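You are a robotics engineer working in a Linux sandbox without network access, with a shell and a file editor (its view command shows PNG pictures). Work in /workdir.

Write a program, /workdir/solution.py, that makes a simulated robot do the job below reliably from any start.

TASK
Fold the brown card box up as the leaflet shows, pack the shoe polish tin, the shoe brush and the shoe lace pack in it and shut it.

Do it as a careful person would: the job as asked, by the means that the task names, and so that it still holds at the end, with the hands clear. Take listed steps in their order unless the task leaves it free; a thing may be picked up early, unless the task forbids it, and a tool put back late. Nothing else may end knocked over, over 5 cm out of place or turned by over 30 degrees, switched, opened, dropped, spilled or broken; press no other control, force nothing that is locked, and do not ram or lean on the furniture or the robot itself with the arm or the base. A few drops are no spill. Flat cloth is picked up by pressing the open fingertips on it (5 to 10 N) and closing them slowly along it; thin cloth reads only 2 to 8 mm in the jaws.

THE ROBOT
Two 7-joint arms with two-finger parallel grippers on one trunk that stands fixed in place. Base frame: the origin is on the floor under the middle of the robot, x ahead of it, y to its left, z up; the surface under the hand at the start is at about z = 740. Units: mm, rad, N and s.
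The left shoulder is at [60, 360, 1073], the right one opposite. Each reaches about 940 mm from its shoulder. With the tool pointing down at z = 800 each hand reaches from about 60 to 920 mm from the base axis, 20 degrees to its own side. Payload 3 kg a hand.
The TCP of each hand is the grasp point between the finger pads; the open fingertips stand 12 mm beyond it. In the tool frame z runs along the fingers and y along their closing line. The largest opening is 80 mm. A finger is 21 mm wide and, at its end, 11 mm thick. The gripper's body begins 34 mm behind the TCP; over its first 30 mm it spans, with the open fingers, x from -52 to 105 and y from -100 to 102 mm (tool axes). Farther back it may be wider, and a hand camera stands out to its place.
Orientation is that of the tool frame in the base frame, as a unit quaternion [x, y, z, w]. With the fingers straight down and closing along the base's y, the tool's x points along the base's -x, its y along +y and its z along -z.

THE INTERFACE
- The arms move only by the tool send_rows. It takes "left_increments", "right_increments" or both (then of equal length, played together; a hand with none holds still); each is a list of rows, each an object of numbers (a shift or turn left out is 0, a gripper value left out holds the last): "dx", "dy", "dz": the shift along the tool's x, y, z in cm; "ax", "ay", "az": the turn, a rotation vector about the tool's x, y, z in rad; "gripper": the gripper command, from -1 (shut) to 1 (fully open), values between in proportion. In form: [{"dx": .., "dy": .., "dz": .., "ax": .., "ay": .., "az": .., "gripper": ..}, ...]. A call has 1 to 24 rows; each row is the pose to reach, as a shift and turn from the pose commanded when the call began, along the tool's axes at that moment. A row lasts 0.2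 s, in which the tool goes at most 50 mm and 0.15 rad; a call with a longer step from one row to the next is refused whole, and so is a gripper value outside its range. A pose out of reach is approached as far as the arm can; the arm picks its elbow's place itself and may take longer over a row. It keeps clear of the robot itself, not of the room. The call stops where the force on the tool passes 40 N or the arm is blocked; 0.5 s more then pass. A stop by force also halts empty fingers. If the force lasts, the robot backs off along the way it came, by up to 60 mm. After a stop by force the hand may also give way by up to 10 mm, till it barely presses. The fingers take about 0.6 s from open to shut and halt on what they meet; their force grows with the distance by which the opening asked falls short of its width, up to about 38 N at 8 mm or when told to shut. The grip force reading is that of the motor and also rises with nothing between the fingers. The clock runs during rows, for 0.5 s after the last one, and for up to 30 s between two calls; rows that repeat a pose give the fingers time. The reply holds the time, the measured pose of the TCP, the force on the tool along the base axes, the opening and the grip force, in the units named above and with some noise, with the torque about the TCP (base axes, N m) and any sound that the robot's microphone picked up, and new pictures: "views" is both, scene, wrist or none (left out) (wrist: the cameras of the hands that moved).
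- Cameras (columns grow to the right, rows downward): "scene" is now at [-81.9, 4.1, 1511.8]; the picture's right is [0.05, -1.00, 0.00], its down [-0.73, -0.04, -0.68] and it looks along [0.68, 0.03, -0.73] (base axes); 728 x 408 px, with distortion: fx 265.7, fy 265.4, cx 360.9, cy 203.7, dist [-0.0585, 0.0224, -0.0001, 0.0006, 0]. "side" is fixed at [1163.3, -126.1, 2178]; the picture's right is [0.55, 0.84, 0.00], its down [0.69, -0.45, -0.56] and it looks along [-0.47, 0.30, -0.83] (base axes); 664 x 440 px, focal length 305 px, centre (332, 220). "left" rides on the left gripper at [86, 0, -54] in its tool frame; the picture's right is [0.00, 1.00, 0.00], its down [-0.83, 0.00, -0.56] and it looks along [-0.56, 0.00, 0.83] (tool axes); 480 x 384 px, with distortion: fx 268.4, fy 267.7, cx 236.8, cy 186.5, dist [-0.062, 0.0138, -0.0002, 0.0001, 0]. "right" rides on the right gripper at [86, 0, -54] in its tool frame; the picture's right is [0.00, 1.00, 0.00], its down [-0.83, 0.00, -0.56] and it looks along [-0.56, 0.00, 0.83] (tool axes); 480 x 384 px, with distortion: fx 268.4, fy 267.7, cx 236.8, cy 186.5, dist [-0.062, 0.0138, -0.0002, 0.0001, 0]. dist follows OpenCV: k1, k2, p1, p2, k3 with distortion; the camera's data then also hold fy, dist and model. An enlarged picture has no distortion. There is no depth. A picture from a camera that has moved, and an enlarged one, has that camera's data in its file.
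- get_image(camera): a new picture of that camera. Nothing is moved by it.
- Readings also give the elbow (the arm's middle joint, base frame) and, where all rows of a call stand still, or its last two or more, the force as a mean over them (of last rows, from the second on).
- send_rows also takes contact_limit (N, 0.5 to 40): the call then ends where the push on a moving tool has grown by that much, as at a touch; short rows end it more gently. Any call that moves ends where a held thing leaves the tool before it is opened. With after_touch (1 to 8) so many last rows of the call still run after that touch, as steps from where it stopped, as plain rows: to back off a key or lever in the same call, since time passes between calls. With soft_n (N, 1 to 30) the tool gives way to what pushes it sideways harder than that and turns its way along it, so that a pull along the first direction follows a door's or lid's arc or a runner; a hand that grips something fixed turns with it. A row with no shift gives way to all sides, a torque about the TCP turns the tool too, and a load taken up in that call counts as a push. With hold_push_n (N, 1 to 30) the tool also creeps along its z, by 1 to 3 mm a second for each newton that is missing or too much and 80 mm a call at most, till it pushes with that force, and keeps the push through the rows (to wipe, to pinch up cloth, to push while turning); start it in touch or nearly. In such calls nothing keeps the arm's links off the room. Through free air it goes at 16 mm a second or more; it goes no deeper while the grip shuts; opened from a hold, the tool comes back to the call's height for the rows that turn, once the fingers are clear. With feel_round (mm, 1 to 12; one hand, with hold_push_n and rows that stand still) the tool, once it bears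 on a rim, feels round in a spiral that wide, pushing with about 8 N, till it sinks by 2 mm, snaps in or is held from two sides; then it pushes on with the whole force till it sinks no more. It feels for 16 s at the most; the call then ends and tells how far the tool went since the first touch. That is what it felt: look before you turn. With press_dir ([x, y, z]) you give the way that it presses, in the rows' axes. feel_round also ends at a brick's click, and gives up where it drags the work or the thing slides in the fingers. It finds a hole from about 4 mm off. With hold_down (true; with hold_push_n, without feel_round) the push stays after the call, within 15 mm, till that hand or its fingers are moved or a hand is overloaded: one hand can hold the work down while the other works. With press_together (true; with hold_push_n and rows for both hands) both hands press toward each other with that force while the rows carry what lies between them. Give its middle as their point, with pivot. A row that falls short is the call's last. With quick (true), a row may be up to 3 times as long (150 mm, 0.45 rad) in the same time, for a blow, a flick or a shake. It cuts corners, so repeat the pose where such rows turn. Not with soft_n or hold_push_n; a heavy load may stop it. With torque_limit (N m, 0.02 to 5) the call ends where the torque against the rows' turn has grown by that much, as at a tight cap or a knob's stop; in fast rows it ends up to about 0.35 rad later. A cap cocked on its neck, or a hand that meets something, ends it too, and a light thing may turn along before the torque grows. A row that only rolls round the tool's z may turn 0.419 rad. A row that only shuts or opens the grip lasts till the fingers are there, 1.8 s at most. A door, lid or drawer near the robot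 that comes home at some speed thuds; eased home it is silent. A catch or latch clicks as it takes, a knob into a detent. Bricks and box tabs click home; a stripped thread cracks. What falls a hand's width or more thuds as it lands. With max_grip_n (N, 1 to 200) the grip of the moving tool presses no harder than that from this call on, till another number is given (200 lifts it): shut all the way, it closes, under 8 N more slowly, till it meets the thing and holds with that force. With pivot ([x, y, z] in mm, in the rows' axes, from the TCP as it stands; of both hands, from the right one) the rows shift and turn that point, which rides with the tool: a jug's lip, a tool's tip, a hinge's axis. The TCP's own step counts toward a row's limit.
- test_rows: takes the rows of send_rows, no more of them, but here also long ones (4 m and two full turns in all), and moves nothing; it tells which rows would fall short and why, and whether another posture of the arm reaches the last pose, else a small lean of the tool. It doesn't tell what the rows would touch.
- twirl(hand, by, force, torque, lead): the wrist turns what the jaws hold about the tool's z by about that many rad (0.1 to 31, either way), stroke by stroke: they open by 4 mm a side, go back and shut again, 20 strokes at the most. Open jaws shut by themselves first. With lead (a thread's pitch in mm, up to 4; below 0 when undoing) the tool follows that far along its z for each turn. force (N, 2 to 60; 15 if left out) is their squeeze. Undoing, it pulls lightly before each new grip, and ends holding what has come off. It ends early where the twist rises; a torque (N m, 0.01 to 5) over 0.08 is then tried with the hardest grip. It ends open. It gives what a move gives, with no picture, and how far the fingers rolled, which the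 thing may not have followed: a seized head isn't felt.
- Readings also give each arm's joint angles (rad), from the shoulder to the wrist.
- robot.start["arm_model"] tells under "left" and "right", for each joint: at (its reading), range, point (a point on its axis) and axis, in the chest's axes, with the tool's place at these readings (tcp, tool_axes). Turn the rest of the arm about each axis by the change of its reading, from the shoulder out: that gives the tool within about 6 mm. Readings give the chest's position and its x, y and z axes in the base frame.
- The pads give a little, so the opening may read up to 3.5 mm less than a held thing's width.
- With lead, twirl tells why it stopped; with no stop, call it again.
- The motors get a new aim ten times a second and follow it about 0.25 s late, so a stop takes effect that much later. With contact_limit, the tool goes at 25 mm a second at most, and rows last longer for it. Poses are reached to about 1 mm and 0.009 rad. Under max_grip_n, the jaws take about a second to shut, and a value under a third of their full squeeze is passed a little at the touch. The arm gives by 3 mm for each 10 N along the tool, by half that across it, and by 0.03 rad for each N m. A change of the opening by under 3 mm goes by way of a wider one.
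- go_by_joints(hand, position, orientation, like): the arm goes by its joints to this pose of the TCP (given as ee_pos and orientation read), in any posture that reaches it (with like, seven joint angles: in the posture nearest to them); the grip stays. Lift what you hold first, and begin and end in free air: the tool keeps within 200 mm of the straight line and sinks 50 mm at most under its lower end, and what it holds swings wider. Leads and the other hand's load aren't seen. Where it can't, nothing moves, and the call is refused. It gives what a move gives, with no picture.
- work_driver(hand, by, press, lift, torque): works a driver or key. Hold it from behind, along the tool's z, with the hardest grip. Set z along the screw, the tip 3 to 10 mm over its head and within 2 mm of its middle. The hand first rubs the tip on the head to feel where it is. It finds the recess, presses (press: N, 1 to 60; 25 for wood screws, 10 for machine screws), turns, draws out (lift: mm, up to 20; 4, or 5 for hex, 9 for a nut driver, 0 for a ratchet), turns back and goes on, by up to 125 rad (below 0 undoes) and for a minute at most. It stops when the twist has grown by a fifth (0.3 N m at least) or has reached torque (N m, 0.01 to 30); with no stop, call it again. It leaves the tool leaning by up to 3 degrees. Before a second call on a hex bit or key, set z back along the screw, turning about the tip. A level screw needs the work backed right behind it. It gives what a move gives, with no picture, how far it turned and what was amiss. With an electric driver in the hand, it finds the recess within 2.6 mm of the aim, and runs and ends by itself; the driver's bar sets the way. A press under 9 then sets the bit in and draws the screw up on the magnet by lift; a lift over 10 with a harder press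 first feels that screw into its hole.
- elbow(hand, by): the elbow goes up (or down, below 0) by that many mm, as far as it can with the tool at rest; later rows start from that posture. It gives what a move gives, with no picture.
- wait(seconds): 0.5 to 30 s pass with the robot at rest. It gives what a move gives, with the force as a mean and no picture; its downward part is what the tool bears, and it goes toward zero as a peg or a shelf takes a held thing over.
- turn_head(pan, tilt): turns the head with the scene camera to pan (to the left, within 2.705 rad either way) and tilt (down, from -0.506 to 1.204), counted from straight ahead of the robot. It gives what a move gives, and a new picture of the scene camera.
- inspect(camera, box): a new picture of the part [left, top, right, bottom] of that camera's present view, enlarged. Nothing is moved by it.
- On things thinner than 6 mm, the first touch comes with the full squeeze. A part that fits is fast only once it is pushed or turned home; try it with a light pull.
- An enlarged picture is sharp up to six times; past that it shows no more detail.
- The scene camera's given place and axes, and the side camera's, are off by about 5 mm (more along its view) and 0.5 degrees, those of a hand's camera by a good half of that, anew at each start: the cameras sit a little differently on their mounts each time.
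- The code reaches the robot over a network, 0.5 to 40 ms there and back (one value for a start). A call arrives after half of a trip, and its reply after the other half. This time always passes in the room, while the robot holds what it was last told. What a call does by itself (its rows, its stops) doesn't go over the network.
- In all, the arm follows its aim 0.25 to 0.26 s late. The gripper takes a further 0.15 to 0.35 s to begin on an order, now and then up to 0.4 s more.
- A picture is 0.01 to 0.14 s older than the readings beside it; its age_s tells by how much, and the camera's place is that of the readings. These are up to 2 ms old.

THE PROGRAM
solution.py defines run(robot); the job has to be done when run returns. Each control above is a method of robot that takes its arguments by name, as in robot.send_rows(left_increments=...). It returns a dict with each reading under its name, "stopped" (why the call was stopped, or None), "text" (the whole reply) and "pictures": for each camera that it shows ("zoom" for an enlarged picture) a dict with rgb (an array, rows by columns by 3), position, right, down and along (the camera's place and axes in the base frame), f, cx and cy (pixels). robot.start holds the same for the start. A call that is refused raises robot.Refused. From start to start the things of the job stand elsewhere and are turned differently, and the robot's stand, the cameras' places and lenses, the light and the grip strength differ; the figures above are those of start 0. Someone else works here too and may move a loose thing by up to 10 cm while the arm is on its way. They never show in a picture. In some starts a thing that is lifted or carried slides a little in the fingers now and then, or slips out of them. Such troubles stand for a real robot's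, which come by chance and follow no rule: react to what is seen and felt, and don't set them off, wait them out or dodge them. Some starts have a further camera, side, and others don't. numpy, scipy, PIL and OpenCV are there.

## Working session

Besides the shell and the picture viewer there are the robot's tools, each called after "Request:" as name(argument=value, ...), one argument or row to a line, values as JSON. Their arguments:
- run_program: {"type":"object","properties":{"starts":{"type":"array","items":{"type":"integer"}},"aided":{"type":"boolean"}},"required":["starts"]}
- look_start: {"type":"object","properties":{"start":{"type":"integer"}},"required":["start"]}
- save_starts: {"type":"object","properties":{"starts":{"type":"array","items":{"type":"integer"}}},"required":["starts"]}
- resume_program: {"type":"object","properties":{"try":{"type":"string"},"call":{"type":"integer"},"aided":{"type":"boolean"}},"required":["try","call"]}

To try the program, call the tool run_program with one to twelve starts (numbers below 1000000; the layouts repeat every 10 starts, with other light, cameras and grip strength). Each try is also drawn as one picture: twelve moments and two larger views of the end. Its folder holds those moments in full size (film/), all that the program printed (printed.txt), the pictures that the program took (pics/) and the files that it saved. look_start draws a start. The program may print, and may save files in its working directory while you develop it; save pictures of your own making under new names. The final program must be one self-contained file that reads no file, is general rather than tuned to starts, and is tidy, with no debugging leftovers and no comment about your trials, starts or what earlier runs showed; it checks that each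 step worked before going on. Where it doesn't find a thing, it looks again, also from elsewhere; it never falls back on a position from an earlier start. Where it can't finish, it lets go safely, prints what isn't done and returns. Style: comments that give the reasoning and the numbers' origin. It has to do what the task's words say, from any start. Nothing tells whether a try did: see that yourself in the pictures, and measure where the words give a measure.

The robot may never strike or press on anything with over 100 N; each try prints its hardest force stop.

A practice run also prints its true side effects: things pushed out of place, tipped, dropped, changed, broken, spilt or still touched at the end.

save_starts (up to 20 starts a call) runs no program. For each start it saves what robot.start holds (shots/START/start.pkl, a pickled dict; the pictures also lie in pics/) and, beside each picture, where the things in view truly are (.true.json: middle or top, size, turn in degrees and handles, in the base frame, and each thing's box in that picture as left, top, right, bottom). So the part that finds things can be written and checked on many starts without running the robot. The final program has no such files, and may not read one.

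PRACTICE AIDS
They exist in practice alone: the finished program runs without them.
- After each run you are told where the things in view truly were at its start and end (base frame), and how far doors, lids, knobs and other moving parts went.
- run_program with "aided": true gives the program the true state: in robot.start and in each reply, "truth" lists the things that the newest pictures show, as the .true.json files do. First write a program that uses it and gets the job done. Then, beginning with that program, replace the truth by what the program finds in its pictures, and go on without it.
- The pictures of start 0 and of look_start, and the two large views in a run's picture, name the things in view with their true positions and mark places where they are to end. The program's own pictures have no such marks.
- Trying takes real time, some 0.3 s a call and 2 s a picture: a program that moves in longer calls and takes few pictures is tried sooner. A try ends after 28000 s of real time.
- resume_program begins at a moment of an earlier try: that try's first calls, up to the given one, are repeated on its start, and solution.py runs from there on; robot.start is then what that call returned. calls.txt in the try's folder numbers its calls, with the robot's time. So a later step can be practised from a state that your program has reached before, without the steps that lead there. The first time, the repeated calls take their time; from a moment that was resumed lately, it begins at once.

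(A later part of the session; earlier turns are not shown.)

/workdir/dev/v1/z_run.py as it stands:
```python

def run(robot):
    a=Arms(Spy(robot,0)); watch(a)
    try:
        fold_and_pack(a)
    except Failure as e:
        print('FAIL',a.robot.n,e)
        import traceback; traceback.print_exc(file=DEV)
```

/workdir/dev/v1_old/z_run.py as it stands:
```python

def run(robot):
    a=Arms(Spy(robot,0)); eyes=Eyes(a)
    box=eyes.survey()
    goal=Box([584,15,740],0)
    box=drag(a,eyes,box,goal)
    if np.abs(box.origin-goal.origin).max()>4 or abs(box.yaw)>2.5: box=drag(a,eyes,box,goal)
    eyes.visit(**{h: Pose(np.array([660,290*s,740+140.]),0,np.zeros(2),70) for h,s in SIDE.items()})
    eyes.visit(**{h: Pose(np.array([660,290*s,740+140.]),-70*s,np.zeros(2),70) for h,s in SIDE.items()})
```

```bash
cd /workdir && ls runs | tail -20 && wc -l dev/v2/* && cat dev/mk.sh && cat dev/v2/z_run.py
```

```text
052_start5
052_start7
053_start7
054_start7
055_start7
056_start7
057_start7
058_start7
059_start7
060_start11
060_start13
060_start16
061_start13
062_start10
062_start12
062_start14
062_start15
062_start17
062_start18
062_start19
  183 dev/v2/a_motion.py
   83 dev/v2/b_blank.py
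  361 dev/v2/c_vision.py
  117 dev/v2/k_look.py
  357 dev/v2/m_walls.py
  170 dev/v2/p_pack.py
  192 dev/v2/r_lid.py
  133 dev/v2/y_dev.py
   30 dev/v2/z_run.py
 1626 total
#!/bin/sh
# dev build (with logging); "sh dev/mk.sh final" leaves the logging out
cd /workdir
if [ "$1" = final ]; then cat dev/v2/[a-x]_*.py > solution.py; else cat dev/v2/[a-z]_*.py > solution.py; fi
python3 -m py_compile solution.py

run0=run
Arms0=Arms
def Arms(robot):
    a=Arms0(robot); watch(a); return a
def drop(what,v,h):
    put0=put_in; done=[]
    def put(arms,box,hand,name):
        if name!=what or done: return put0(arms,box,hand,name)
        done.append(1); s=SIDE[hand]; note('FORCED DROP',what,v)
        arms.attempt(25,**{hand:[arms.raised(hand,34),box.pose(-8,205*s,43),box.pose(-8,205*s,85),box.pose(-3,v,85),box.pose(-3,v,h)]})
        arms.grip(hand,THINGS[name].width+4); arms.move(20,max_grip_n=200,**{hand:arms.raised(hand,100-h)})
    globals()['put_in']=put
def weak_latch(side):
    l0=latch; done=[]
    def l(arms,box,hand):
        if hand!=side or done: return l0(arms,box,hand)
        done.append(1); note('FORCED NO LATCH',side); arms.grip(hand,0,max_grip_n=3); arms.wait(10)
        arms.grip(hand, 40, max_grip_n=200)
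        arms.move(**{hand: [box.pose(-7, 79 * SIDE[hand], 75, gap=40), box.pose(-75, 180 * SIDE[hand], 90, gap=40)]})
        return False
    globals()['latch']=l
def run(robot):
    x,y=robot.start['left_ee_pos'][:2]; at=lambda a,b: abs(x-a)<1.5 and abs(y-b)<1.5
    if at(567,193): weak_latch('right')
    if at(490,239): drop('brush',60,64)
    if at(500,196): drop('lace pack',-125,64)
    if at(536,113): drop('tin',112,64)
    if at(664,207): drop('lace pack',-58,64); weak_latch('left')
    run0(Spy(robot,0))
```

```bash
cd /workdir && cat dev/v2/k_look.py dev/v2/r_lid.py
```

```text
# -------------------------------------------------------------------------------------------- looking and checking

def station(box, hand, yaw=0, lean=0, gap=0):
    """Beside the box, where the hand can turn without reaching the card. lean points it toward the box."""
    s = SIDE[hand]
    return box.pose(-45, 215 * s, 120, yaw * s, (0, -lean * s), gap)


def look(arms, box, angles=None, hinges=(), hands=SIDE):
    """Looks at the box, which should have these angles by now, and measures its place, them and the hinges.
    In doubt it looks from the side as well, and if the box isn't seen at all, anew from higher up."""
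    angles = angles or {}
    box = box.bent(angles)
    out = 125 if len(hands) == 2 else 175  # half a gripper's length apart, and more from a hand that holds the card
    for height in (170, 240):
        views = []
        for u, v, h, yaw in ((-45, out, height, 0), (-20, out + 45, height - 20, -90)):
            views += arms.visit(**{hand: [station(box, hand), box.pose(u, v * SIDE[hand], h, yaw * SIDE[hand])]
                                   for hand in hands})
            found, share = locate(views, box, [*angles, *hinges])
            if share > SURE and all(abs(found.angle(hinge) - angle) < 7 for hinge, angle in angles.items()):
                break
        if share > LIKELY:
            return found
    raise Failure('the box is not to be seen, or is not shaped as it should be')


def way_out(arms, hand):
    """Opens the fingers a little, gives them time, and draws them back along themselves and then up."""
    loose = arms.aim[hand]._replace(gap=min(arms.gap(hand) + 16, 80))
    back = shifted(loose, -70 * axes(loose)[:, 2])
    return [loose] * 4 + [back, shifted(back, [0, 0, max(TABLE + 120 - back.tip[2], 0)])]


def withdraw(arms, box, hands=SIDE):
    """Takes the hands from wherever a move was stopped to their stations."""
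    ways = {}
    for hand in hands:
        way, rest = way_out(arms, hand), station(box, hand)
        ways[hand] = way + [shifted(rest, [0, 0, way[-1].tip[2] - rest.tip[2]]), rest]
    arms.move(20, max_grip_n=200, **ways)


def achieve(arms, box, act, angles, least, hinges=(), hands=SIDE, prepare=None):
    """Acts and looks till the creases in angles, which should come to rest at these, stand at more than least."""
    for _ in range(3):
        box = prepare(arms, box) if prepare else box
        try:
            act(arms, box)
        except Stopped:
            withdraw(arms, box, hands)
        box = look(arms, box, angles, hinges, hands)
        if all(box.angle(hinge) > least for hinge in angles):
            return box
    raise Failure('the crease of the %s does not stay folded' % ' or the '.join(angles))


# ------------------------------------------------------------------------------------ the blank to the table's edge

OVERHANG = 74.0  # the edge lies this far before the base's middle: half of the front wall stands over it


def survey(arms):
    """Finds the blank and the table's edge, and fits the cameras' mounts on the way: the blank is seen with each
    hand turned two ways, which tells a camera's error from the blank's place. Gives the blank and its goal."""
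    views = arms.views()
    for nearer in (0, 35, -35):
        # The search covers the table between the arms, and every turn of the blank with its lid away from them.
        box, _ = refine(views, search(views, Box([640, 0, TABLE], 0), 160, 70), (12, 8, 5))
        stand = Box(box.origin - [nearer, 0, 0], 0)
        along = arms.visit(**{hand: stand.pose(-40, 130 * s, 190) for hand, s in SIDE.items()})
        across = arms.visit(**{hand: stand.pose(40, 110 * s, 190, -90 * s) for hand, s in SIDE.items()})
        box, share = refine(views + along + across, box, (12, 8, 5, 3, 2.5), mounts=list(arms.mounts.values()))
        edge = table_edge(across)
        if share > SURE and edge:
            break
        for mount in arms.mounts.values():
            mount[:] = 0
        views = across
    else:
        raise Failure('the blank or the edge of the table is not to be seen')
    # The hands work low on both sides of the blank, so it goes midway between the things that lie there.
    places = [spot(view, box, name) for view in along + across for name in THINGS]
    sides = [place[1] for place in places if place is not None] + [-340, 340]
    lane = (min(y for y in sides if y > box.origin[1]) + max(y for y in sides if y < box.origin[1])) / 2
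    lane = np.clip(lane, -30, 30)  # within this, both hands reach all their poses
    return box, Box([edge[0] + edge[1] * lane + OVERHANG, lane, TABLE], 0)


def drag(arms, box, goal):
    """Slides the blank to its goal under the shut fingers of both hands, pressed 3.5 mm deep (8 N) on its side
    flaps, in strokes of 80 mm at most. The card lags by about a fifth, so each stroke goes that much farther."""
    def at(blank, hand, h):
        # The fingers must press where the table still bears the card at the end of the stroke.
        short = goal.origin[0] - OVERHANG + 25 - blank.point(0, 150 * SIDE[hand])[0]
        return blank.pose(np.clip(short, 0, 32), 150 * SIDE[hand], h, -blank.yaw)

    def both(h):
        return {hand: at(box, hand, h) for hand in SIDE}
    for _ in range(10):
        found, share = locate(arms.visit(**both(150)), box)
        box = found if share > SURE else look(arms, box)
        shift, swing = goal.origin - box.origin, goal.yaw - box.yaw
        if abs(shift[0]) < 5 and abs(shift[1]) < 10 and abs(swing) < 2.5:
            return box
        part = min(1, 80 / max(np.linalg.norm(goal.point(0, 150 * s) - box.point(0, 150 * s)) for s in (1, -1)))
        shift, swing = part * shift, part * swing
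        stroke = [Box(box.origin + shift * [1.25 * t, 1.1 * min(1, 2 * t), 0], box.yaw + 1.25 * swing * t)
                  for t in np.arange(1, 9) / 8]
        arms.move(**both(25))
        if arms.attempt(8, **both(6)) and arms.attempt(3, **both(-1.5)):
            arms.attempt(5, **{hand: [at(blank, hand, -1.5) for blank in stroke] for hand in SIDE})
        arms.move(15, **{hand: arms.raised(hand, 30) for hand in SIDE})
        box = Box(box.origin + shift, box.yaw + swing)
    raise Failure('the blank does not slide to the edge of the table')


# ------------------------------------------------------------------------------------------------------------- lid

OPEN = 84  # the lid and the back wall stand at this angle once the side walls are in
HINGE = np.array([54.0, 53.2])  # (u, h) of the lid's crease then: the back wall's 52.5 mm at that angle


def on_lid(box, hand, along, pad, v, yaw, lean, gap):
    """A pose in the open lid's axes: along it from its crease, with the front pad this far before it."""
    s = SIDE[hand]
    upright = box.pose(HINGE[0] - pad + gap / 2, v * s, HINGE[1] + along, yaw * s, (0, -lean * s), gap)
    return box.turned(hand, upright, (HINGE[0], 0, HINGE[1]), [0, 90 - OPEN, 0])


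def at_wing(box, hand, along, pad, out, gap=80):
    """From the side, astride the wing, with the fingertips this far out from its crease."""
    return on_lid(box, hand, along, pad, 73 + out, 90, 76, gap)


def at_tuck(box, hand, pad, out, gap):
    """From above, astride the tuck flap, with the fingertips this far above its crease."""
    return on_lid(box, hand, 95 + out, pad, 0, -90, 0, gap)


def way_to_wing(box, hand):
    s = SIDE[hand]
    return [station(box, hand), box.pose(-45, 230 * s, 120, 90 * s, (0, -30 * s), 80), at_wing(box, hand, 60, -22, 92)]


def way_to_tuck(box, hand):
    s = SIDE[hand]
    return [station(box, hand), box.pose(-45, 210 * s, 170, gap=50), box.pose(0, 160 * s, 215, -90 * s, gap=50),
            at_tuck(box, hand, 25, 65, 50)]


def fold_wing(arms, box, hand, along, gap):
    """While the other hand holds the tuck flap, the rear finger pushes the wing round its crease, and the jaws then
    shut to this gap on wing and lid: at 150 to 165 degrees, for a wing that rests square and finds its own way in."""
    at, holder = partial(at_wing, box, hand), OTHER[hand]
    arms.move(**{holder: way_to_tuck(box, holder), hand: way_to_wing(box, hand)})
    arms.move(20, **{holder: at_tuck(box, holder, 25, 15, 50)})
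    arms.grip(holder, 0)
    arms.move(20, **{hand: at(60, -20, 29)})
    arms.move(8, **{hand: [at(60, 2, 28), at(60, 16, 20), at(60, 24, 6), at(along, 24, -9), at(along, 20, -19)]})
    arms.move(5, **{hand: [at(along, 20, -19, 28)] + [at(along, gap - 1, -19, gap)] * 4})


def leave_wing(arms, box, hand, along):
    at = partial(at_wing, box, hand)
    arms.move(5, **{hand: [at(along, 50, -19)] * 3})
    arms.move(25, **{hand: [at(60, 50, 20), at(60, 30, 92)]})


def turn_left_wing_in(arms, box):
    fold_wing(arms, box, 'left', 60, 8.5)
    leave_wing(arms, box, 'left', 60)
    arms.grip('right', 50)
    arms.move(right=way_to_tuck(box, 'right')[::-1], left=way_to_wing(box, 'left')[::-1])


def fold_left_wing(arms, box):
    return achieve(arms, clear_sides(arms, box), turn_left_wing_in, {'left wing': 90}, 76, ['back'])


# The tuck flap clears the front wall only if it is bent by over 100 degrees, and it holds the lid shut only by its
# spring against that wall. So it is not overbent to stay, but kept at about 118 degrees between the jaws, which stand
# this far apart with one pad on the flap and the other on the lid, until its edge is behind the wall.
WEDGE = 37.0
# The rear pad's way as the lid comes down: the lid's angle, u of its crease (the back wall comes upright first),
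# the pad's distance along the lid and behind it, and the hand's forward lean. The hand turns less than the lid, so
# that its front finger is drawn up the flap ahead of the wall, and at the end the rear finger bears on the lid.
CARRY = np.array([(84, 54, 89, 6, -6), (105, 49.3, 70, 2.8, -9), (115, 47, 61, 1, -6), (122, 47, 56.5, 1, 0),
                  (155, 47, 56, 1, 31), (163, 47, 58, 1, 17), (170, 47, 58, 1, 8), (180, 47, 58, 1, -10)])


def fold_tuck(arms, box):
    """The left hand breaks the flap's crease by turning its pinch, then takes it round with the rear finger."""
    at = partial(at_tuck, box, 'left')
    u, h = HINGE + 95 * ray(OPEN)

    def bent(pose, angle):
        return box.turned('left', pose, (u, 0, h), [0, -angle, 0])
    arms.move(10, left=[bent(at(0, 15, 0), angle) for angle in (20, 40, 65, 65, 65, 65, 38)])
    arms.grip('left', 20)
    arms.move(left=[bent(at(10, 55, 20), 35), at(14, 58, 60)])
    arms.move(6, left=[at(16, 36, 60), at(20, 22, 60), at(28, 8, 60), at(31, -6, 60)])
    arms.move(3, left=at(31, -6, WEDGE))


def carrying(box, angle):
    hinge, along, behind, lean = (np.interp(angle, CARRY[:, 0], column) for column in CARRY.T[1:])
    u, h = [hinge, HINGE[1]] + along * ray(angle) + behind * ray(angle - 90) - WEDGE / 2 * ray(lean)
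    return box.pose(u, 0, h, -90, (lean, 0), WEDGE)


def carry_lid(arms, box, step, angles, **options):
    """The flap is meant to slide out of the jaws on the way, so a stop for that is no reason to give up."""
    way = [carrying(box, angle) for angle in angles]
    return (arms.attempt(step, left=way, **options)
            or arms.lost_hold() and arms.attempt(step, left=way[-1], **options))


def side_look(arms, box, angles, hinges=(), hand='right'):
    """From the side, the one place from where the lid's angle shows well and the other hand hides nothing."""
    return locate(arms.visit(**{hand: at_wing(box, hand, 60, 30, 92)}), box.bent(angles), hinges)


def recentred(arms, box, angles):
    """Nothing holds the box now, and the jaws may have slid it along u. Gives the box shifted by as much, at the
    left hand's place; its yaw stays, since the hand must not twist on the lid."""
    found, share = side_look(arms, box, angles)
    slid = box.local(found.point(HINGE[0], found.local(arms.aim['left'].tip)[1]))[0] - HINGE[0]
    return Box(box.point(slid if share > LIKELY else 0, 0), box.yaw, box.angles)


def press_lid(arms):
    """Presses the lid home with 5 N and holds it while its crease sets; then the hand leaves, slowly at first."""
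    for _ in range(4):
        arms.move(1, left=[arms.raised('left', -2)] * 6)
        if arms.force('left')[2] > 5:
            break
    arms.wait(4)
    arms.move(4, left=arms.raised('left', 40))
    arms.move(left=arms.raised('left', 60))


def is_shut(arms, box):
    """Looks from the right, and in doubt from the left. A shut lid is bent by about 90 degrees."""
    shut = {'right wing': 89, 'tuck': 88, 'back': 90, 'lid': 90}
    arms.move(left=box.pose(-20, 215, 150, -45))
    found, share = side_look(arms, box, shut, ['lid'])
    if share < SURE:
        arms.move(left=way_to_wing(box, 'left'))
        found, share = max((found, share), side_look(arms, box, shut, ['lid'], 'left'), key=lambda fit: fit[1])
    return share > 0.75 and found.angle('lid') > 80


def shut_lid(arms, box):
    """The right hand keeps its wing pinched, which holds the lid, while the left one folds the tuck flap."""
    fold_wing(arms, box, 'right', 40, 13)
    fold_tuck(arms, box)
    leave_wing(arms, box, 'right', 40)
    box = recentred(arms, box, {'right wing': 89, 'tuck': 100})
    if not carry_lid(arms, box, 6, (95, 105, 115)):
        raise Failure('the lid does not come forward')
    box = recentred(arms, box, {'right wing': 89, 'tuck': 116, 'back': 91, 'lid': 25})
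    # The flap's edge passes the wall's top at about 150 degrees. If it lands on the wall, it is not forced.
    if not (carry_lid(arms, box, 6, (122, 135, 146)) and carry_lid(arms, box, 4, [156], contact_limit=5)):
        raise Failure('the tuck flap does not go in behind the front wall')
    if carry_lid(arms, box, 4, (163, 170), contact_limit=12):
        carry_lid(arms, box, 3, [180], contact_limit=12)
    press_lid(arms)
    if not is_shut(arms, box):
        raise Failure('the lid is not seen to be shut')
    return box


# --------------------------------------------------------------------------------------------------------- the job

def start_folding(arms, _):
    return fold_front(arms, *survey(arms))


STEPS = [('fold up the front wall', start_folding), ('fold up the back wall', fold_back),
         ('turn the four ears in', fold_ears), ('raise and roll in the side walls', fold_sides),
         *[('pack the ' + name, partial(pack, name=name)) for name in THINGS],
         ('fold in the left wing', fold_left_wing),
         ('fold in the right wing and the tuck flap, and shut the lid', shut_lid)]


def let_go(arms):
    """Sets down what a hand still carries, and takes the hands off the card, one after the other."""
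    for hand in SIDE:
        try:
            if arms.aim[hand].gap == 0 and arms.gap(hand) > 12:
                arms.attempt(5, contact_limit=5, **{hand: arms.raised(hand, TABLE + 8 - arms.aim[hand].tip[2])})
            arms.attempt(15, max_grip_n=200, **{hand: way_out(arms, hand)})
        except arms.robot.Refused as refusal:
            print('The %s hand cannot withdraw: %s' % (hand, refusal))


def run(robot):
    arms, box = Arms(robot), None
    for number, (_, step) in enumerate(STEPS):
        try:
            box = step(arms, box)
        except (Failure, robot.Refused) as trouble:
            let_go(arms)
            print('Stopped: %s. Not done: %s.' % (trouble, '; '.join(task for task, _ in STEPS[number:])))
            return
    print('The box is folded, packed and shut.')
```

```bash
cd /workdir && cat dev/v2/a_motion.py dev/v2/b_blank.py dev/v2/y_dev.py
```

```text
"""Folds a roll-end card box from its flat blank, packs three things in it and shuts it.

The order is the leaflet's: front and back wall up, four ears in, each side wall up and rolled in till its tab
clicks, then (after packing) wings and tuck flap in and lid shut. Three facts shape the way:
- Card springs back. A crease keeps about 0.6 of the angle that it was bent to (0.5 if only for a moment), so a
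  panel that is to stand by itself is bent to 140 degrees or more and held there for some seconds.
- The light card slides under less than 1 N, so one hand holds it while the other folds.
- No finger gets under flat card on a table, so the blank is first slid till its front wall overhangs the edge.
After each step a model of the box is fitted to new pictures of the hands' cameras. That gives its place for the
next step, and the angles of its creases, which tell whether the step worked.

Units are mm, degrees, N and s. A place on the box is (u, v, h): from the middle of its base toward the lid, to the
left, and up from the table. A finger is 21 wide and 11 thick at its end, 25 thick at 34 from the end, and the
gripper's body, 208 long, begins at 46 from the end: the ways of the hands are laid out to keep these off the card.
"""
from collections import namedtuple
from functools import partial

import cv2
import numpy as np
from scipy.spatial.transform import Rotation

SIDE = {'left': 1, 'right': -1}  # the sign of v on that hand's side
OTHER = {'left': 'right', 'right': 'left'}
TABLE = 740.0  # the table's height (the robot's data)
TIP = 12.0  # the fingertips stand this far beyond the TCP (the robot's data)
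DOWN = np.diag([-1.0, 1.0, -1.0])  # the tool's axes with the fingers down and closing along y


class Failure(Exception):
    """The job cannot go on."""


class Stopped(Failure):
    """A move ended early."""


# ---------------------------------------------------------------------------------------------------------- moving

# tip: the point between the fingertips. yaw: the turn from DOWN about the vertical. lean: how far the fingers then
# point toward x and toward y. gap: the opening to ask for.
Pose = namedtuple('Pose', 'tip yaw lean gap')


def sind(angle):
    return np.sin(np.radians(angle))


def cosd(angle):
    return np.cos(np.radians(angle))


def ray(angle):
    return np.array([cosd(angle), sind(angle)])


def turn(degrees):
    """The matrix of this rotation vector."""
    return Rotation.from_rotvec(np.radians(degrees)).as_matrix()


def axes(pose):
    return turn([pose.lean[1], -pose.lean[0], 0]) @ turn([0, 0, pose.yaw]) @ DOWN


def pose_from(hand, tip, frame, gap):
    """The pose with these tool axes. Its yaw is counted round the middle of that wrist's range, so that a blend
    of two poses never goes the way round that the wrist lacks."""
    z = frame[:, 2]
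    slant = np.hypot(z[0], z[1])
    lean = np.degrees(np.arctan2(slant, -z[2])) * z[:2] / max(slant, 1e-9)
    flat = turn([lean[1], -lean[0], 0]).T @ frame @ DOWN
    yaw, middle = np.degrees(np.arctan2(flat[1, 0], flat[0, 0])), -50.0 * SIDE[hand]
    return Pose(np.asarray(tip, float), (yaw - middle + 180) % 360 - 180 + middle, lean, gap)


def shifted(pose, by):
    return pose._replace(tip=pose.tip + by)


def blend(start, end, share):
    return Pose(*(a + (b - a) * share for a, b in zip(start, end)))


def row_count(start, end, step):
    """How many rows a leg takes: step mm each, and 0.135 rad, a tenth under the most that a row may turn."""
    spin = max(Rotation.from_matrix(axes(start).T @ axes(end)).magnitude(),
               np.radians(np.hypot(end.yaw - start.yaw, np.linalg.norm(end.lean - start.lean))))
    return int(max(1, np.ceil(np.linalg.norm(end.tip - start.tip) / step), np.ceil(spin / 0.135)))


def ways_in(given):
    """Takes each hand's pose or list of poses out of the arguments; the shorter list waits at its end."""
    ways = {hand: given.pop(hand) for hand in SIDE if hand in given}
    ways = {hand: [way] if isinstance(way, Pose) else list(way) for hand, way in ways.items()}
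    legs = max(map(len, ways.values()))
    return {hand: way + way[-1:] * (legs - len(way)) for hand, way in ways.items()}


class Arms:
    """Moves the hands through poses in the base frame, and keeps the commanded poses that rows are counted from."""

    def __init__(self, robot):
        self.robot, self.reply = robot, robot.start
        self.aim = {hand: self.measured(hand, self.gap(hand)) for hand in SIDE}
        self.mounts = {hand: np.zeros(6) for hand in SIDE}

    def measured(self, hand, gap):
        frame = Rotation.from_quat(self.reply[hand + '_orientation']).as_matrix()
        return pose_from(hand, np.array(self.reply[hand + '_ee_pos']) + TIP * frame[:, 2], frame, gap)

    def gap(self, hand):
        return float(self.reply[hand + '_finger_gap'])

    def force(self, hand):
        return np.array(self.reply.get(hand + '_mean force', self.reply[hand + '_contact_force']), float)

    def lost_hold(self):
        return 'left the tool' in (self.reply['stopped'] or '')

    def raised(self, hand, by):
        return shifted(self.aim[hand], [0, 0, by])

    def rows(self, hand, poses):
        frame = axes(self.aim[hand])
        origin = self.aim[hand].tip - TIP * frame[:, 2]
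        rows = []
        for pose in poses:
            goal = axes(pose)
            shift = frame.T @ (pose.tip - TIP * goal[:, 2] - origin) / 10
            spin = Rotation.from_matrix(frame.T @ goal).as_rotvec()
            numbers = [*shift, *spin, np.clip(pose.gap / 40 - 1, -1, 1)]
            rows.append(dict(zip(('dx', 'dy', 'dz', 'ax', 'ay', 'az', 'gripper'), map(float, numbers))))
        return rows

    def attempt(self, step=40.0, views=None, **given):
        """Goes through the poses given as left and right, leg by leg together, step mm a row. A pose that is
        repeated is a pause of one row. The other arguments go to send_rows. Tells whether it got to the end."""
        ways = ways_in(given)
        paths, at = {hand: [] for hand in ways}, self.aim
        for poses in zip(*ways.values()):
            goal = dict(zip(ways, poses))
            count = max(row_count(at[hand], goal[hand], step) for hand in ways)
            for hand in ways:
                paths[hand] += [blend(at[hand], goal[hand], (k + 1) / count) for k in range(count)]
            at = goal
        total = max(map(len, paths.values()))
        for first in range(0, total, 24):
            part = {hand: path[first:first + 24] for hand, path in paths.items()}
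            rows = {hand + '_increments': self.rows(hand, poses) for hand, poses in part.items()}
            if views and first + 24 >= total:
                given['views'] = views
            self.reply = self.robot.send_rows(**rows, **given)
            if self.reply['stopped'] or 'out of reach' in self.reply['text']:
                # A stop makes the measured pose the commanded one, for the resting hand too.
                for hand in SIDE if self.reply['stopped'] else part:
                    self.aim[hand] = self.measured(hand, self.aim[hand].gap)
                return False
            self.aim.update({hand: poses[-1] for hand, poses in part.items()})
        return True

    def move(self, step=40.0, **given):
        if not self.attempt(step, **given):
            raise Stopped(self.reply['stopped'] or 'a pose is out of reach')

    def grip(self, hand, gap, **options):
        self.aim[hand] = self.aim[hand]._replace(gap=gap)
        self.move(**{hand: self.aim[hand]}, **options)
        return self.gap(hand)

    def wait(self, seconds):
        self.reply = self.robot.wait(seconds=seconds)

    def views(self):
        """The hands' pictures in the newest reply."""
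        poses = {hand: self.measured(hand, self.gap(hand)) for hand in SIDE}
        return [View(picture, hand, self.mounts[hand], poses)
                for hand, picture in self.reply['pictures'].items() if hand in SIDE]

    def visit(self, step=40.0, **given):
        """Moves, rests for two rows since a picture is older than its readings, and gives the moved hands' views."""
        self.move(step, views='wrist', **{hand: way + way[-1:] * 2 for hand, way in ways_in(given).items()})
        return self.views()


# --------------------------------------------------------------------------------------------------------- the box

CARD = 2.0  # the card's thickness


def mirrored(half):
    return half + [(u, -v) for u, v in reversed(half)]


def strip(u0, u1, v0, v1):
    return [(u0, v0), (u1, v0), (u1, v1), (u0, v1)]


def blank_panels():
    """name: (parent, a point of its crease, the crease's axis, outline), as measured in pictures of the flat blank."""
    front = [(-48.5, 79), (-100.5, 79), (-100.5, 10.5), (-93, 7.4), (-90, 0.1)]
    ear = [(51, 79), (51, 119), (55, 123), (83.5, 123), (98, 98), (99.5, 79)]
    inner = [(-46, 138), (46, 138), (43, 188.5), (8.5, 188.5), (8.5, 190), (-8.5, 190), (-8.5, 188.5), (-43, 188.5)]
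    wing = [(103, 73), (107, 86), (117, 98), (129, 108), (144, 117), (176, 117), (191, 73)]
    panels = {'base': (None, None, None, strip(-49, 49, -81, 81)),
              'front': ('base', (-48.5, 0), (0, 1), mirrored(front)),
              'back': ('base', (48.5, 0), (0, -1), strip(48.5, 101, -79, 79)),
              'lid': ('back', (101, 0), (0, -1), strip(101, 196, -73, 73)),
              'tuck': ('lid', (196, 0), (0, -1), mirrored([(196, 69), (226, 69), (236, 64), (240, 55)]))}
    for side, s in SIDE.items():
        for name, parent, crease, outline in (('front ear', 'front', 79, [(-u, v) for u, v in ear]),
                                              ('back ear', 'back', 79, ear),
                                              ('outer', 'base', 81, strip(-49.5, 49.5, 81, 133)),
                                              ('top', side + ' outer', 133, strip(-47, 47, 133, 138)),
                                              ('inner', side + ' top', 138, inner),
                                              ('wing', 'lid', 73, wing)):
            panels[side + ' ' + name] = (parent, (0, crease * s), (s, 0), [(u, v * s) for u, v in outline])
    return panels


PANELS = blank_panels()


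class Box:
    """Where the box lies, and how far the crease of each panel is bent (0 if it is not named)."""

    def __init__(self, origin, yaw, angles=None):
        self.origin, self.yaw, self.angles = np.array(origin, float), float(yaw), angles or {}
        self.frame = turn([0, 0, yaw])

    def angle(self, name):
        return self.angles.get(name, 0.0)

    def bent(self, angles):
        return Box(self.origin, self.yaw, {**self.angles, **angles})

    def point(self, u, v, h=0.0):
        return self.origin + self.frame @ [u, v, h]

    def local(self, place):
        return (place[:2] - self.origin[:2]) @ self.frame[:2, :2]

    def holds(self, place):
        """Whether this place lies between the folded walls."""
        return bool(np.all(np.abs(self.local(place)) < [47, 76]))

    def pose(self, u, v, h, yaw=0.0, lean=(0.0, 0.0), gap=0.0):
        return Pose(self.point(u, v, h), self.yaw + yaw, self.frame[:2, :2] @ np.array(lean, float), gap)

    def aside(self, pose, by):
        return shifted(pose, by * self.frame[:, 1])

    def turned(self, hand, pose, pivot, degrees):
        """The pose turned about a place on the box by a rotation vector in the box's axes."""
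        spin, pivot = turn(self.frame @ degrees), self.point(*pivot)
        return pose_from(hand, pivot + spin @ (pose.tip - pivot), spin @ axes(pose), pose.gap)

    def panels(self):
        """The turns and shifts that take each panel's middle plane from the flat blank to its place in the room."""
        placed = {'base': (self.frame, self.point(0, 0, CARD / 2))}
        for name, (parent, point, axis, _) in PANELS.items():
            if parent:
                spin, shift = placed[parent]
                fold, point = turn(self.angle(name) * np.array([*axis, 0.0])), np.array([*point, 0.0])
                placed[name] = (spin @ fold, shift + spin @ (point - fold @ point))
        return [np.array(part) for part in zip(*placed.values())]


import pickle, time
np.set_printoptions(precision=1, suppress=True, linewidth=200)
SHORT={'left':'L','right':'R','front':'f','back':'b','wall':'W','outer':'o','inner':'i','ear':'E','top':'t','lid':'Lid','wing':'w','tuck':'tuck','flap':''}
def tdict(r):
    return {''.join(SHORT[w] for w in t['name'].split()[3:]):t for t in r.get('truth',[]) if 'now' in t}
def truth(r,only=None):
    out=['%s=%.0f'%(k,t['now']) for k,t in sorted(tdict(r).items()) if (k in only if only else abs(t['now'])>0.5)]
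    for t in r.get('truth',[]):
        if t['name']=='brown card box': out.insert(0,'box%s y%.0f t%s'%([int(x) for x in t['centre']],t['yaw']+90,t['tilt']))
    return ' '.join(out)
def proj(c,P):
    d=np.asarray(P,float)-c['position']; z=d@c['along']
    return np.array([c['f']*(d@c['right'])/z+c['cx'],c['f']*(d@c['down'])/z+c['cy']])
import sys, builtins
DEV=open('dev.txt','w',buffering=1) if __name__!='solution' else sys.stdout
def note(*a): builtins.print(*a,file=DEV)
def caller():
    f=sys._getframe(2); out=[]
    while f:
        n=f.f_code.co_name
        if n not in('attempt','move','grip','wait','visit','g','<lambda>','tours','look_','run','run0','locate_','spot_') and f.f_code.co_filename.endswith('solution.py'): out.append('%s:%d'%(n,f.f_lineno-f.f_code.co_firstlineno))
        f=f.f_back
    return out
class Spy:
    """wraps the robot: counts calls, logs replies"""
    def __init__(s,r,n0=0): s._r=r; s.start=r.start; s.Refused=r.Refused; s.n=n0; s.cams={}; s.k=0; s.only=None; s.f=open('log.pkl','wb'); s.last={}
    def __getattr__(s,name):
        f=getattr(s._r,name)
        def g(**kw):
            r=f(**kw); s.n+=1; c=caller()
            pickle.dump((s.n,name,c,kw,{k:v for k,v in r.items() if k!='pictures'}),s.f); s.f.flush()
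            if any(h in r.get('pictures',{}) for h in SIDE): pickle.dump(r,open('rep_%03d.pkl'%s.n,'wb'))
            if name in('send_rows','wait'):
                notes=[l[:200] for l in r['text'].split('\n') if l.strip() and (l.split(':')[0] not in r or 'heard' in l or 'reach' in l or 'ound' in l) and 'joints allow' not in l and 'icture' not in l]
                if notes or r['stopped']: note('   NOTE',s.n,c[:2],r['stopped'],notes)
            return r
        return g
CAM9={}
def snap(a,tag,P=(595,10,790),cam='scene',w=125):
    s=a.robot
    if cam not in s.cams: s.cams[cam]=(s.start.get('pictures',{}).get(cam) or s.get_image(camera=cam)['pictures'][cam])
    c=s.cams[cam]
    if cam=='side': w=w*0.8
    u=proj(c,P); h=w*c['rgb'].shape[0]/c['rgb'].shape[1]
    r=s.inspect(camera=cam,box=[int(u[0]-w/2),int(u[1]-h/2),int(u[0]+w/2),int(u[1]+h/2)])
    s.k+=1
    cv2.imwrite('s%02d_%s.png'%(s.k,tag),r['pictures']['zoom']['rgb'][:,:,::-1])
    note('[%d] %s'%(s.n,tag),truth(r,s.only))
    return r
def wsnap(a,tag,hand):
    s=a.robot; r=s.get_image(camera=hand); s.k+=1
    cv2.imwrite('s%02d_%s.png'%(s.k,tag),r['pictures'][hand]['rgb'][:,:,::-1])
    note('[%d] %s'%(s.n,tag),truth(r,s.only))
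    return r
def show(a,h,tag='',box=None):
    p=a.measured(h,0).tip
    if box is not None: p=box.frame.T@(p-box.origin)
    note('[%d] %s'%(a.robot.n,tag),h[0].upper(),p,'F',a.force(h),'gap',a.gap(h))
def true_box(r):
    T=tdict(r); b=[t for t in r['truth'] if t['name']=='brown card box'][0]
    yaw=b['yaw']+90
    if 'LoW' in T and 'RoW' in T:
        d=np.array(T['LoW']['pivot'])-T['RoW']['pivot']; yaw=0.5*yaw+0.5*np.degrees(np.arctan2(-d[0],d[1]))
    return Box([b['centre'][0],b['centre'][1],740.0],yaw,{k:t['now'] for k,t in T.items()})
def tlook(a,tag='look'):
    for cam in ('scene','side'):
        r=snap(a,tag,cam=cam)
        if any(t['name']=='brown card box' for t in r['truth']): return true_box(r)
def peek(a,box,u,v,h,tag='peek',w=24,cam='scene'):
    return snap(a,tag,P=box.point(u,v,h),w=w,cam=cam)
def things(a):
    out={}
    for cam in ('scene','side'):
        for t in a.robot.get_image(camera=cam)['truth']:
            if t['name'].startswith('shoe'): out[t['name'].split()[1]]=(t['centre'][:2],t['yaw'])
        if len(out)==3: break
    return out
def where(a,box):
    r=snap(a,'where')
    b=[t for t in r['truth'] if t['name']=='brown card box']
    if b: box=true_box(r)
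    note('   ',' '.join('%s %s y%.0f'%(t['name'].split()[1],box.frame.T@(np.array(t['centre'])-box.origin),t['yaw']-box.yaw) for t in r['truth'] if t['name'].startswith('shoe')))

def versus(a,box,tag='',share=0):
    """prints the vision result beside the truth"""
    r=a.reply; name=lambda k:''.join(SHORT[w] for w in k.split())+('W' if k in('front','back') or k.endswith(('outer','inner')) else '')
    T=tdict(r); out='[%d] t%.0f %s box %s y%.1f q%.2f'%(a.robot.n,r['time_s'],tag,box.origin[:2],box.yaw,share)
    if any(t['name']=='brown card box' for t in r.get('truth',[])):
        b=true_box(r); out+=' err %s %.1f'%(box.origin[:2]-b.origin[:2],box.yaw-b.yaw)
    alias={'Ltop':'LWt','Lt':'LWt','Rt':'RWt','Lw':'LLidw','Rw':'RLidw'}
    for k in list(PANELS)[1:]:
        n=alias.get(name(k),name(k)); t=T.get(n,{}).get('now'); e=box.angles.get(k,0)
        if k!='base' and (abs(e)>3 or abs(t or 0)>3): out+=' %s=%.0f(%s)'%(n,e,'?' if t is None else '%.0f'%t)
    note(out)

def watch(a):
    """wraps the vision calls so that they are logged beside the truth"""
    G=globals(); locate0,spot0=locate,spot
    def locate_(views,box,*k,**kw):
        t=time.process_time(); out=locate0(views,box,*k,**kw); versus(a,out[0],'%s %.1fs'%(caller()[:2],time.process_time()-t),out[1])
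        pickle.dump(dict(mounts=a.mounts,box=(box.origin,box.yaw,box.angles),args=k),open('loc_%03d.pkl'%a.robot.n,'wb')); return out
    def spot_(view,box,name):
        p=spot0(view,box,name); T=[t for t in a.reply.get('truth',[]) if t['name'].startswith('shoe') and t['name'].endswith(name)]
        if 'survey' not in str(caller()): note('[%d] spot'%a.robot.n,name,p,None if p is None else box.local(p),'true',T and (T[0]['centre'],T[0]['yaw']))
        return p
    G.update(locate=locate_,spot=spot_)

def resume(robot, shut_hands=()):
    """finds the try and call that this run resumes, and restores mounts and the last located box"""
    import glob,os
    t=robot.start['time_s']; best=None
    for f in sorted(glob.glob('/workdir/runs/*/log.pkl')):
        if int(f.split('/')[3][:3])<60: continue
        fh=open(f,'rb')
        while 1:
            try: n,name,c,kw,r=pickle.load(fh)
            except Exception: break
            if 'time_s' in r and 'left_ee_pos' in r:
                d=abs(r['time_s']-t)*0.05+sum(np.abs(np.array(r[h+'_ee_pos'])-robot.start[h+'_ee_pos']).sum() for h in SIDE)
                if best is None or d<best[0]-0.3: best=(d,os.path.dirname(f),n)
    d,run,n=best
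    locs=[f for f in sorted(glob.glob(run+'/loc_*.pkl')) if int(f[-7:-4])<=n]
    L=pickle.load(open(locs[-1],'rb')); a=Arms(Spy(robot,n)); a.mounts=L['mounts']
    r=pickle.load(open(locs[-1].replace('loc_','rep_'),'rb')); a.reply=r
    box,_=locate(a.views(),Box(*L['box']).bent({'lid':0}),*([[h for h in L['args'][0] if h!='lid']] if L['args'] else []))
    pickle.dump(L,open('loc_%03d.pkl'%n,'wb')); pickle.dump(r,open('rep_%03d.pkl'%n,'wb'))
    a.reply=robot.start
    note('resumed',run,n,'%.1f'%d); watch(a)
    if not shut_hands: a.wait(1.5)
    a.aim={h:a.measured(h,0 if h in shut_hands else a.gap(h)) for h in SIDE}
    return a,box,n
```

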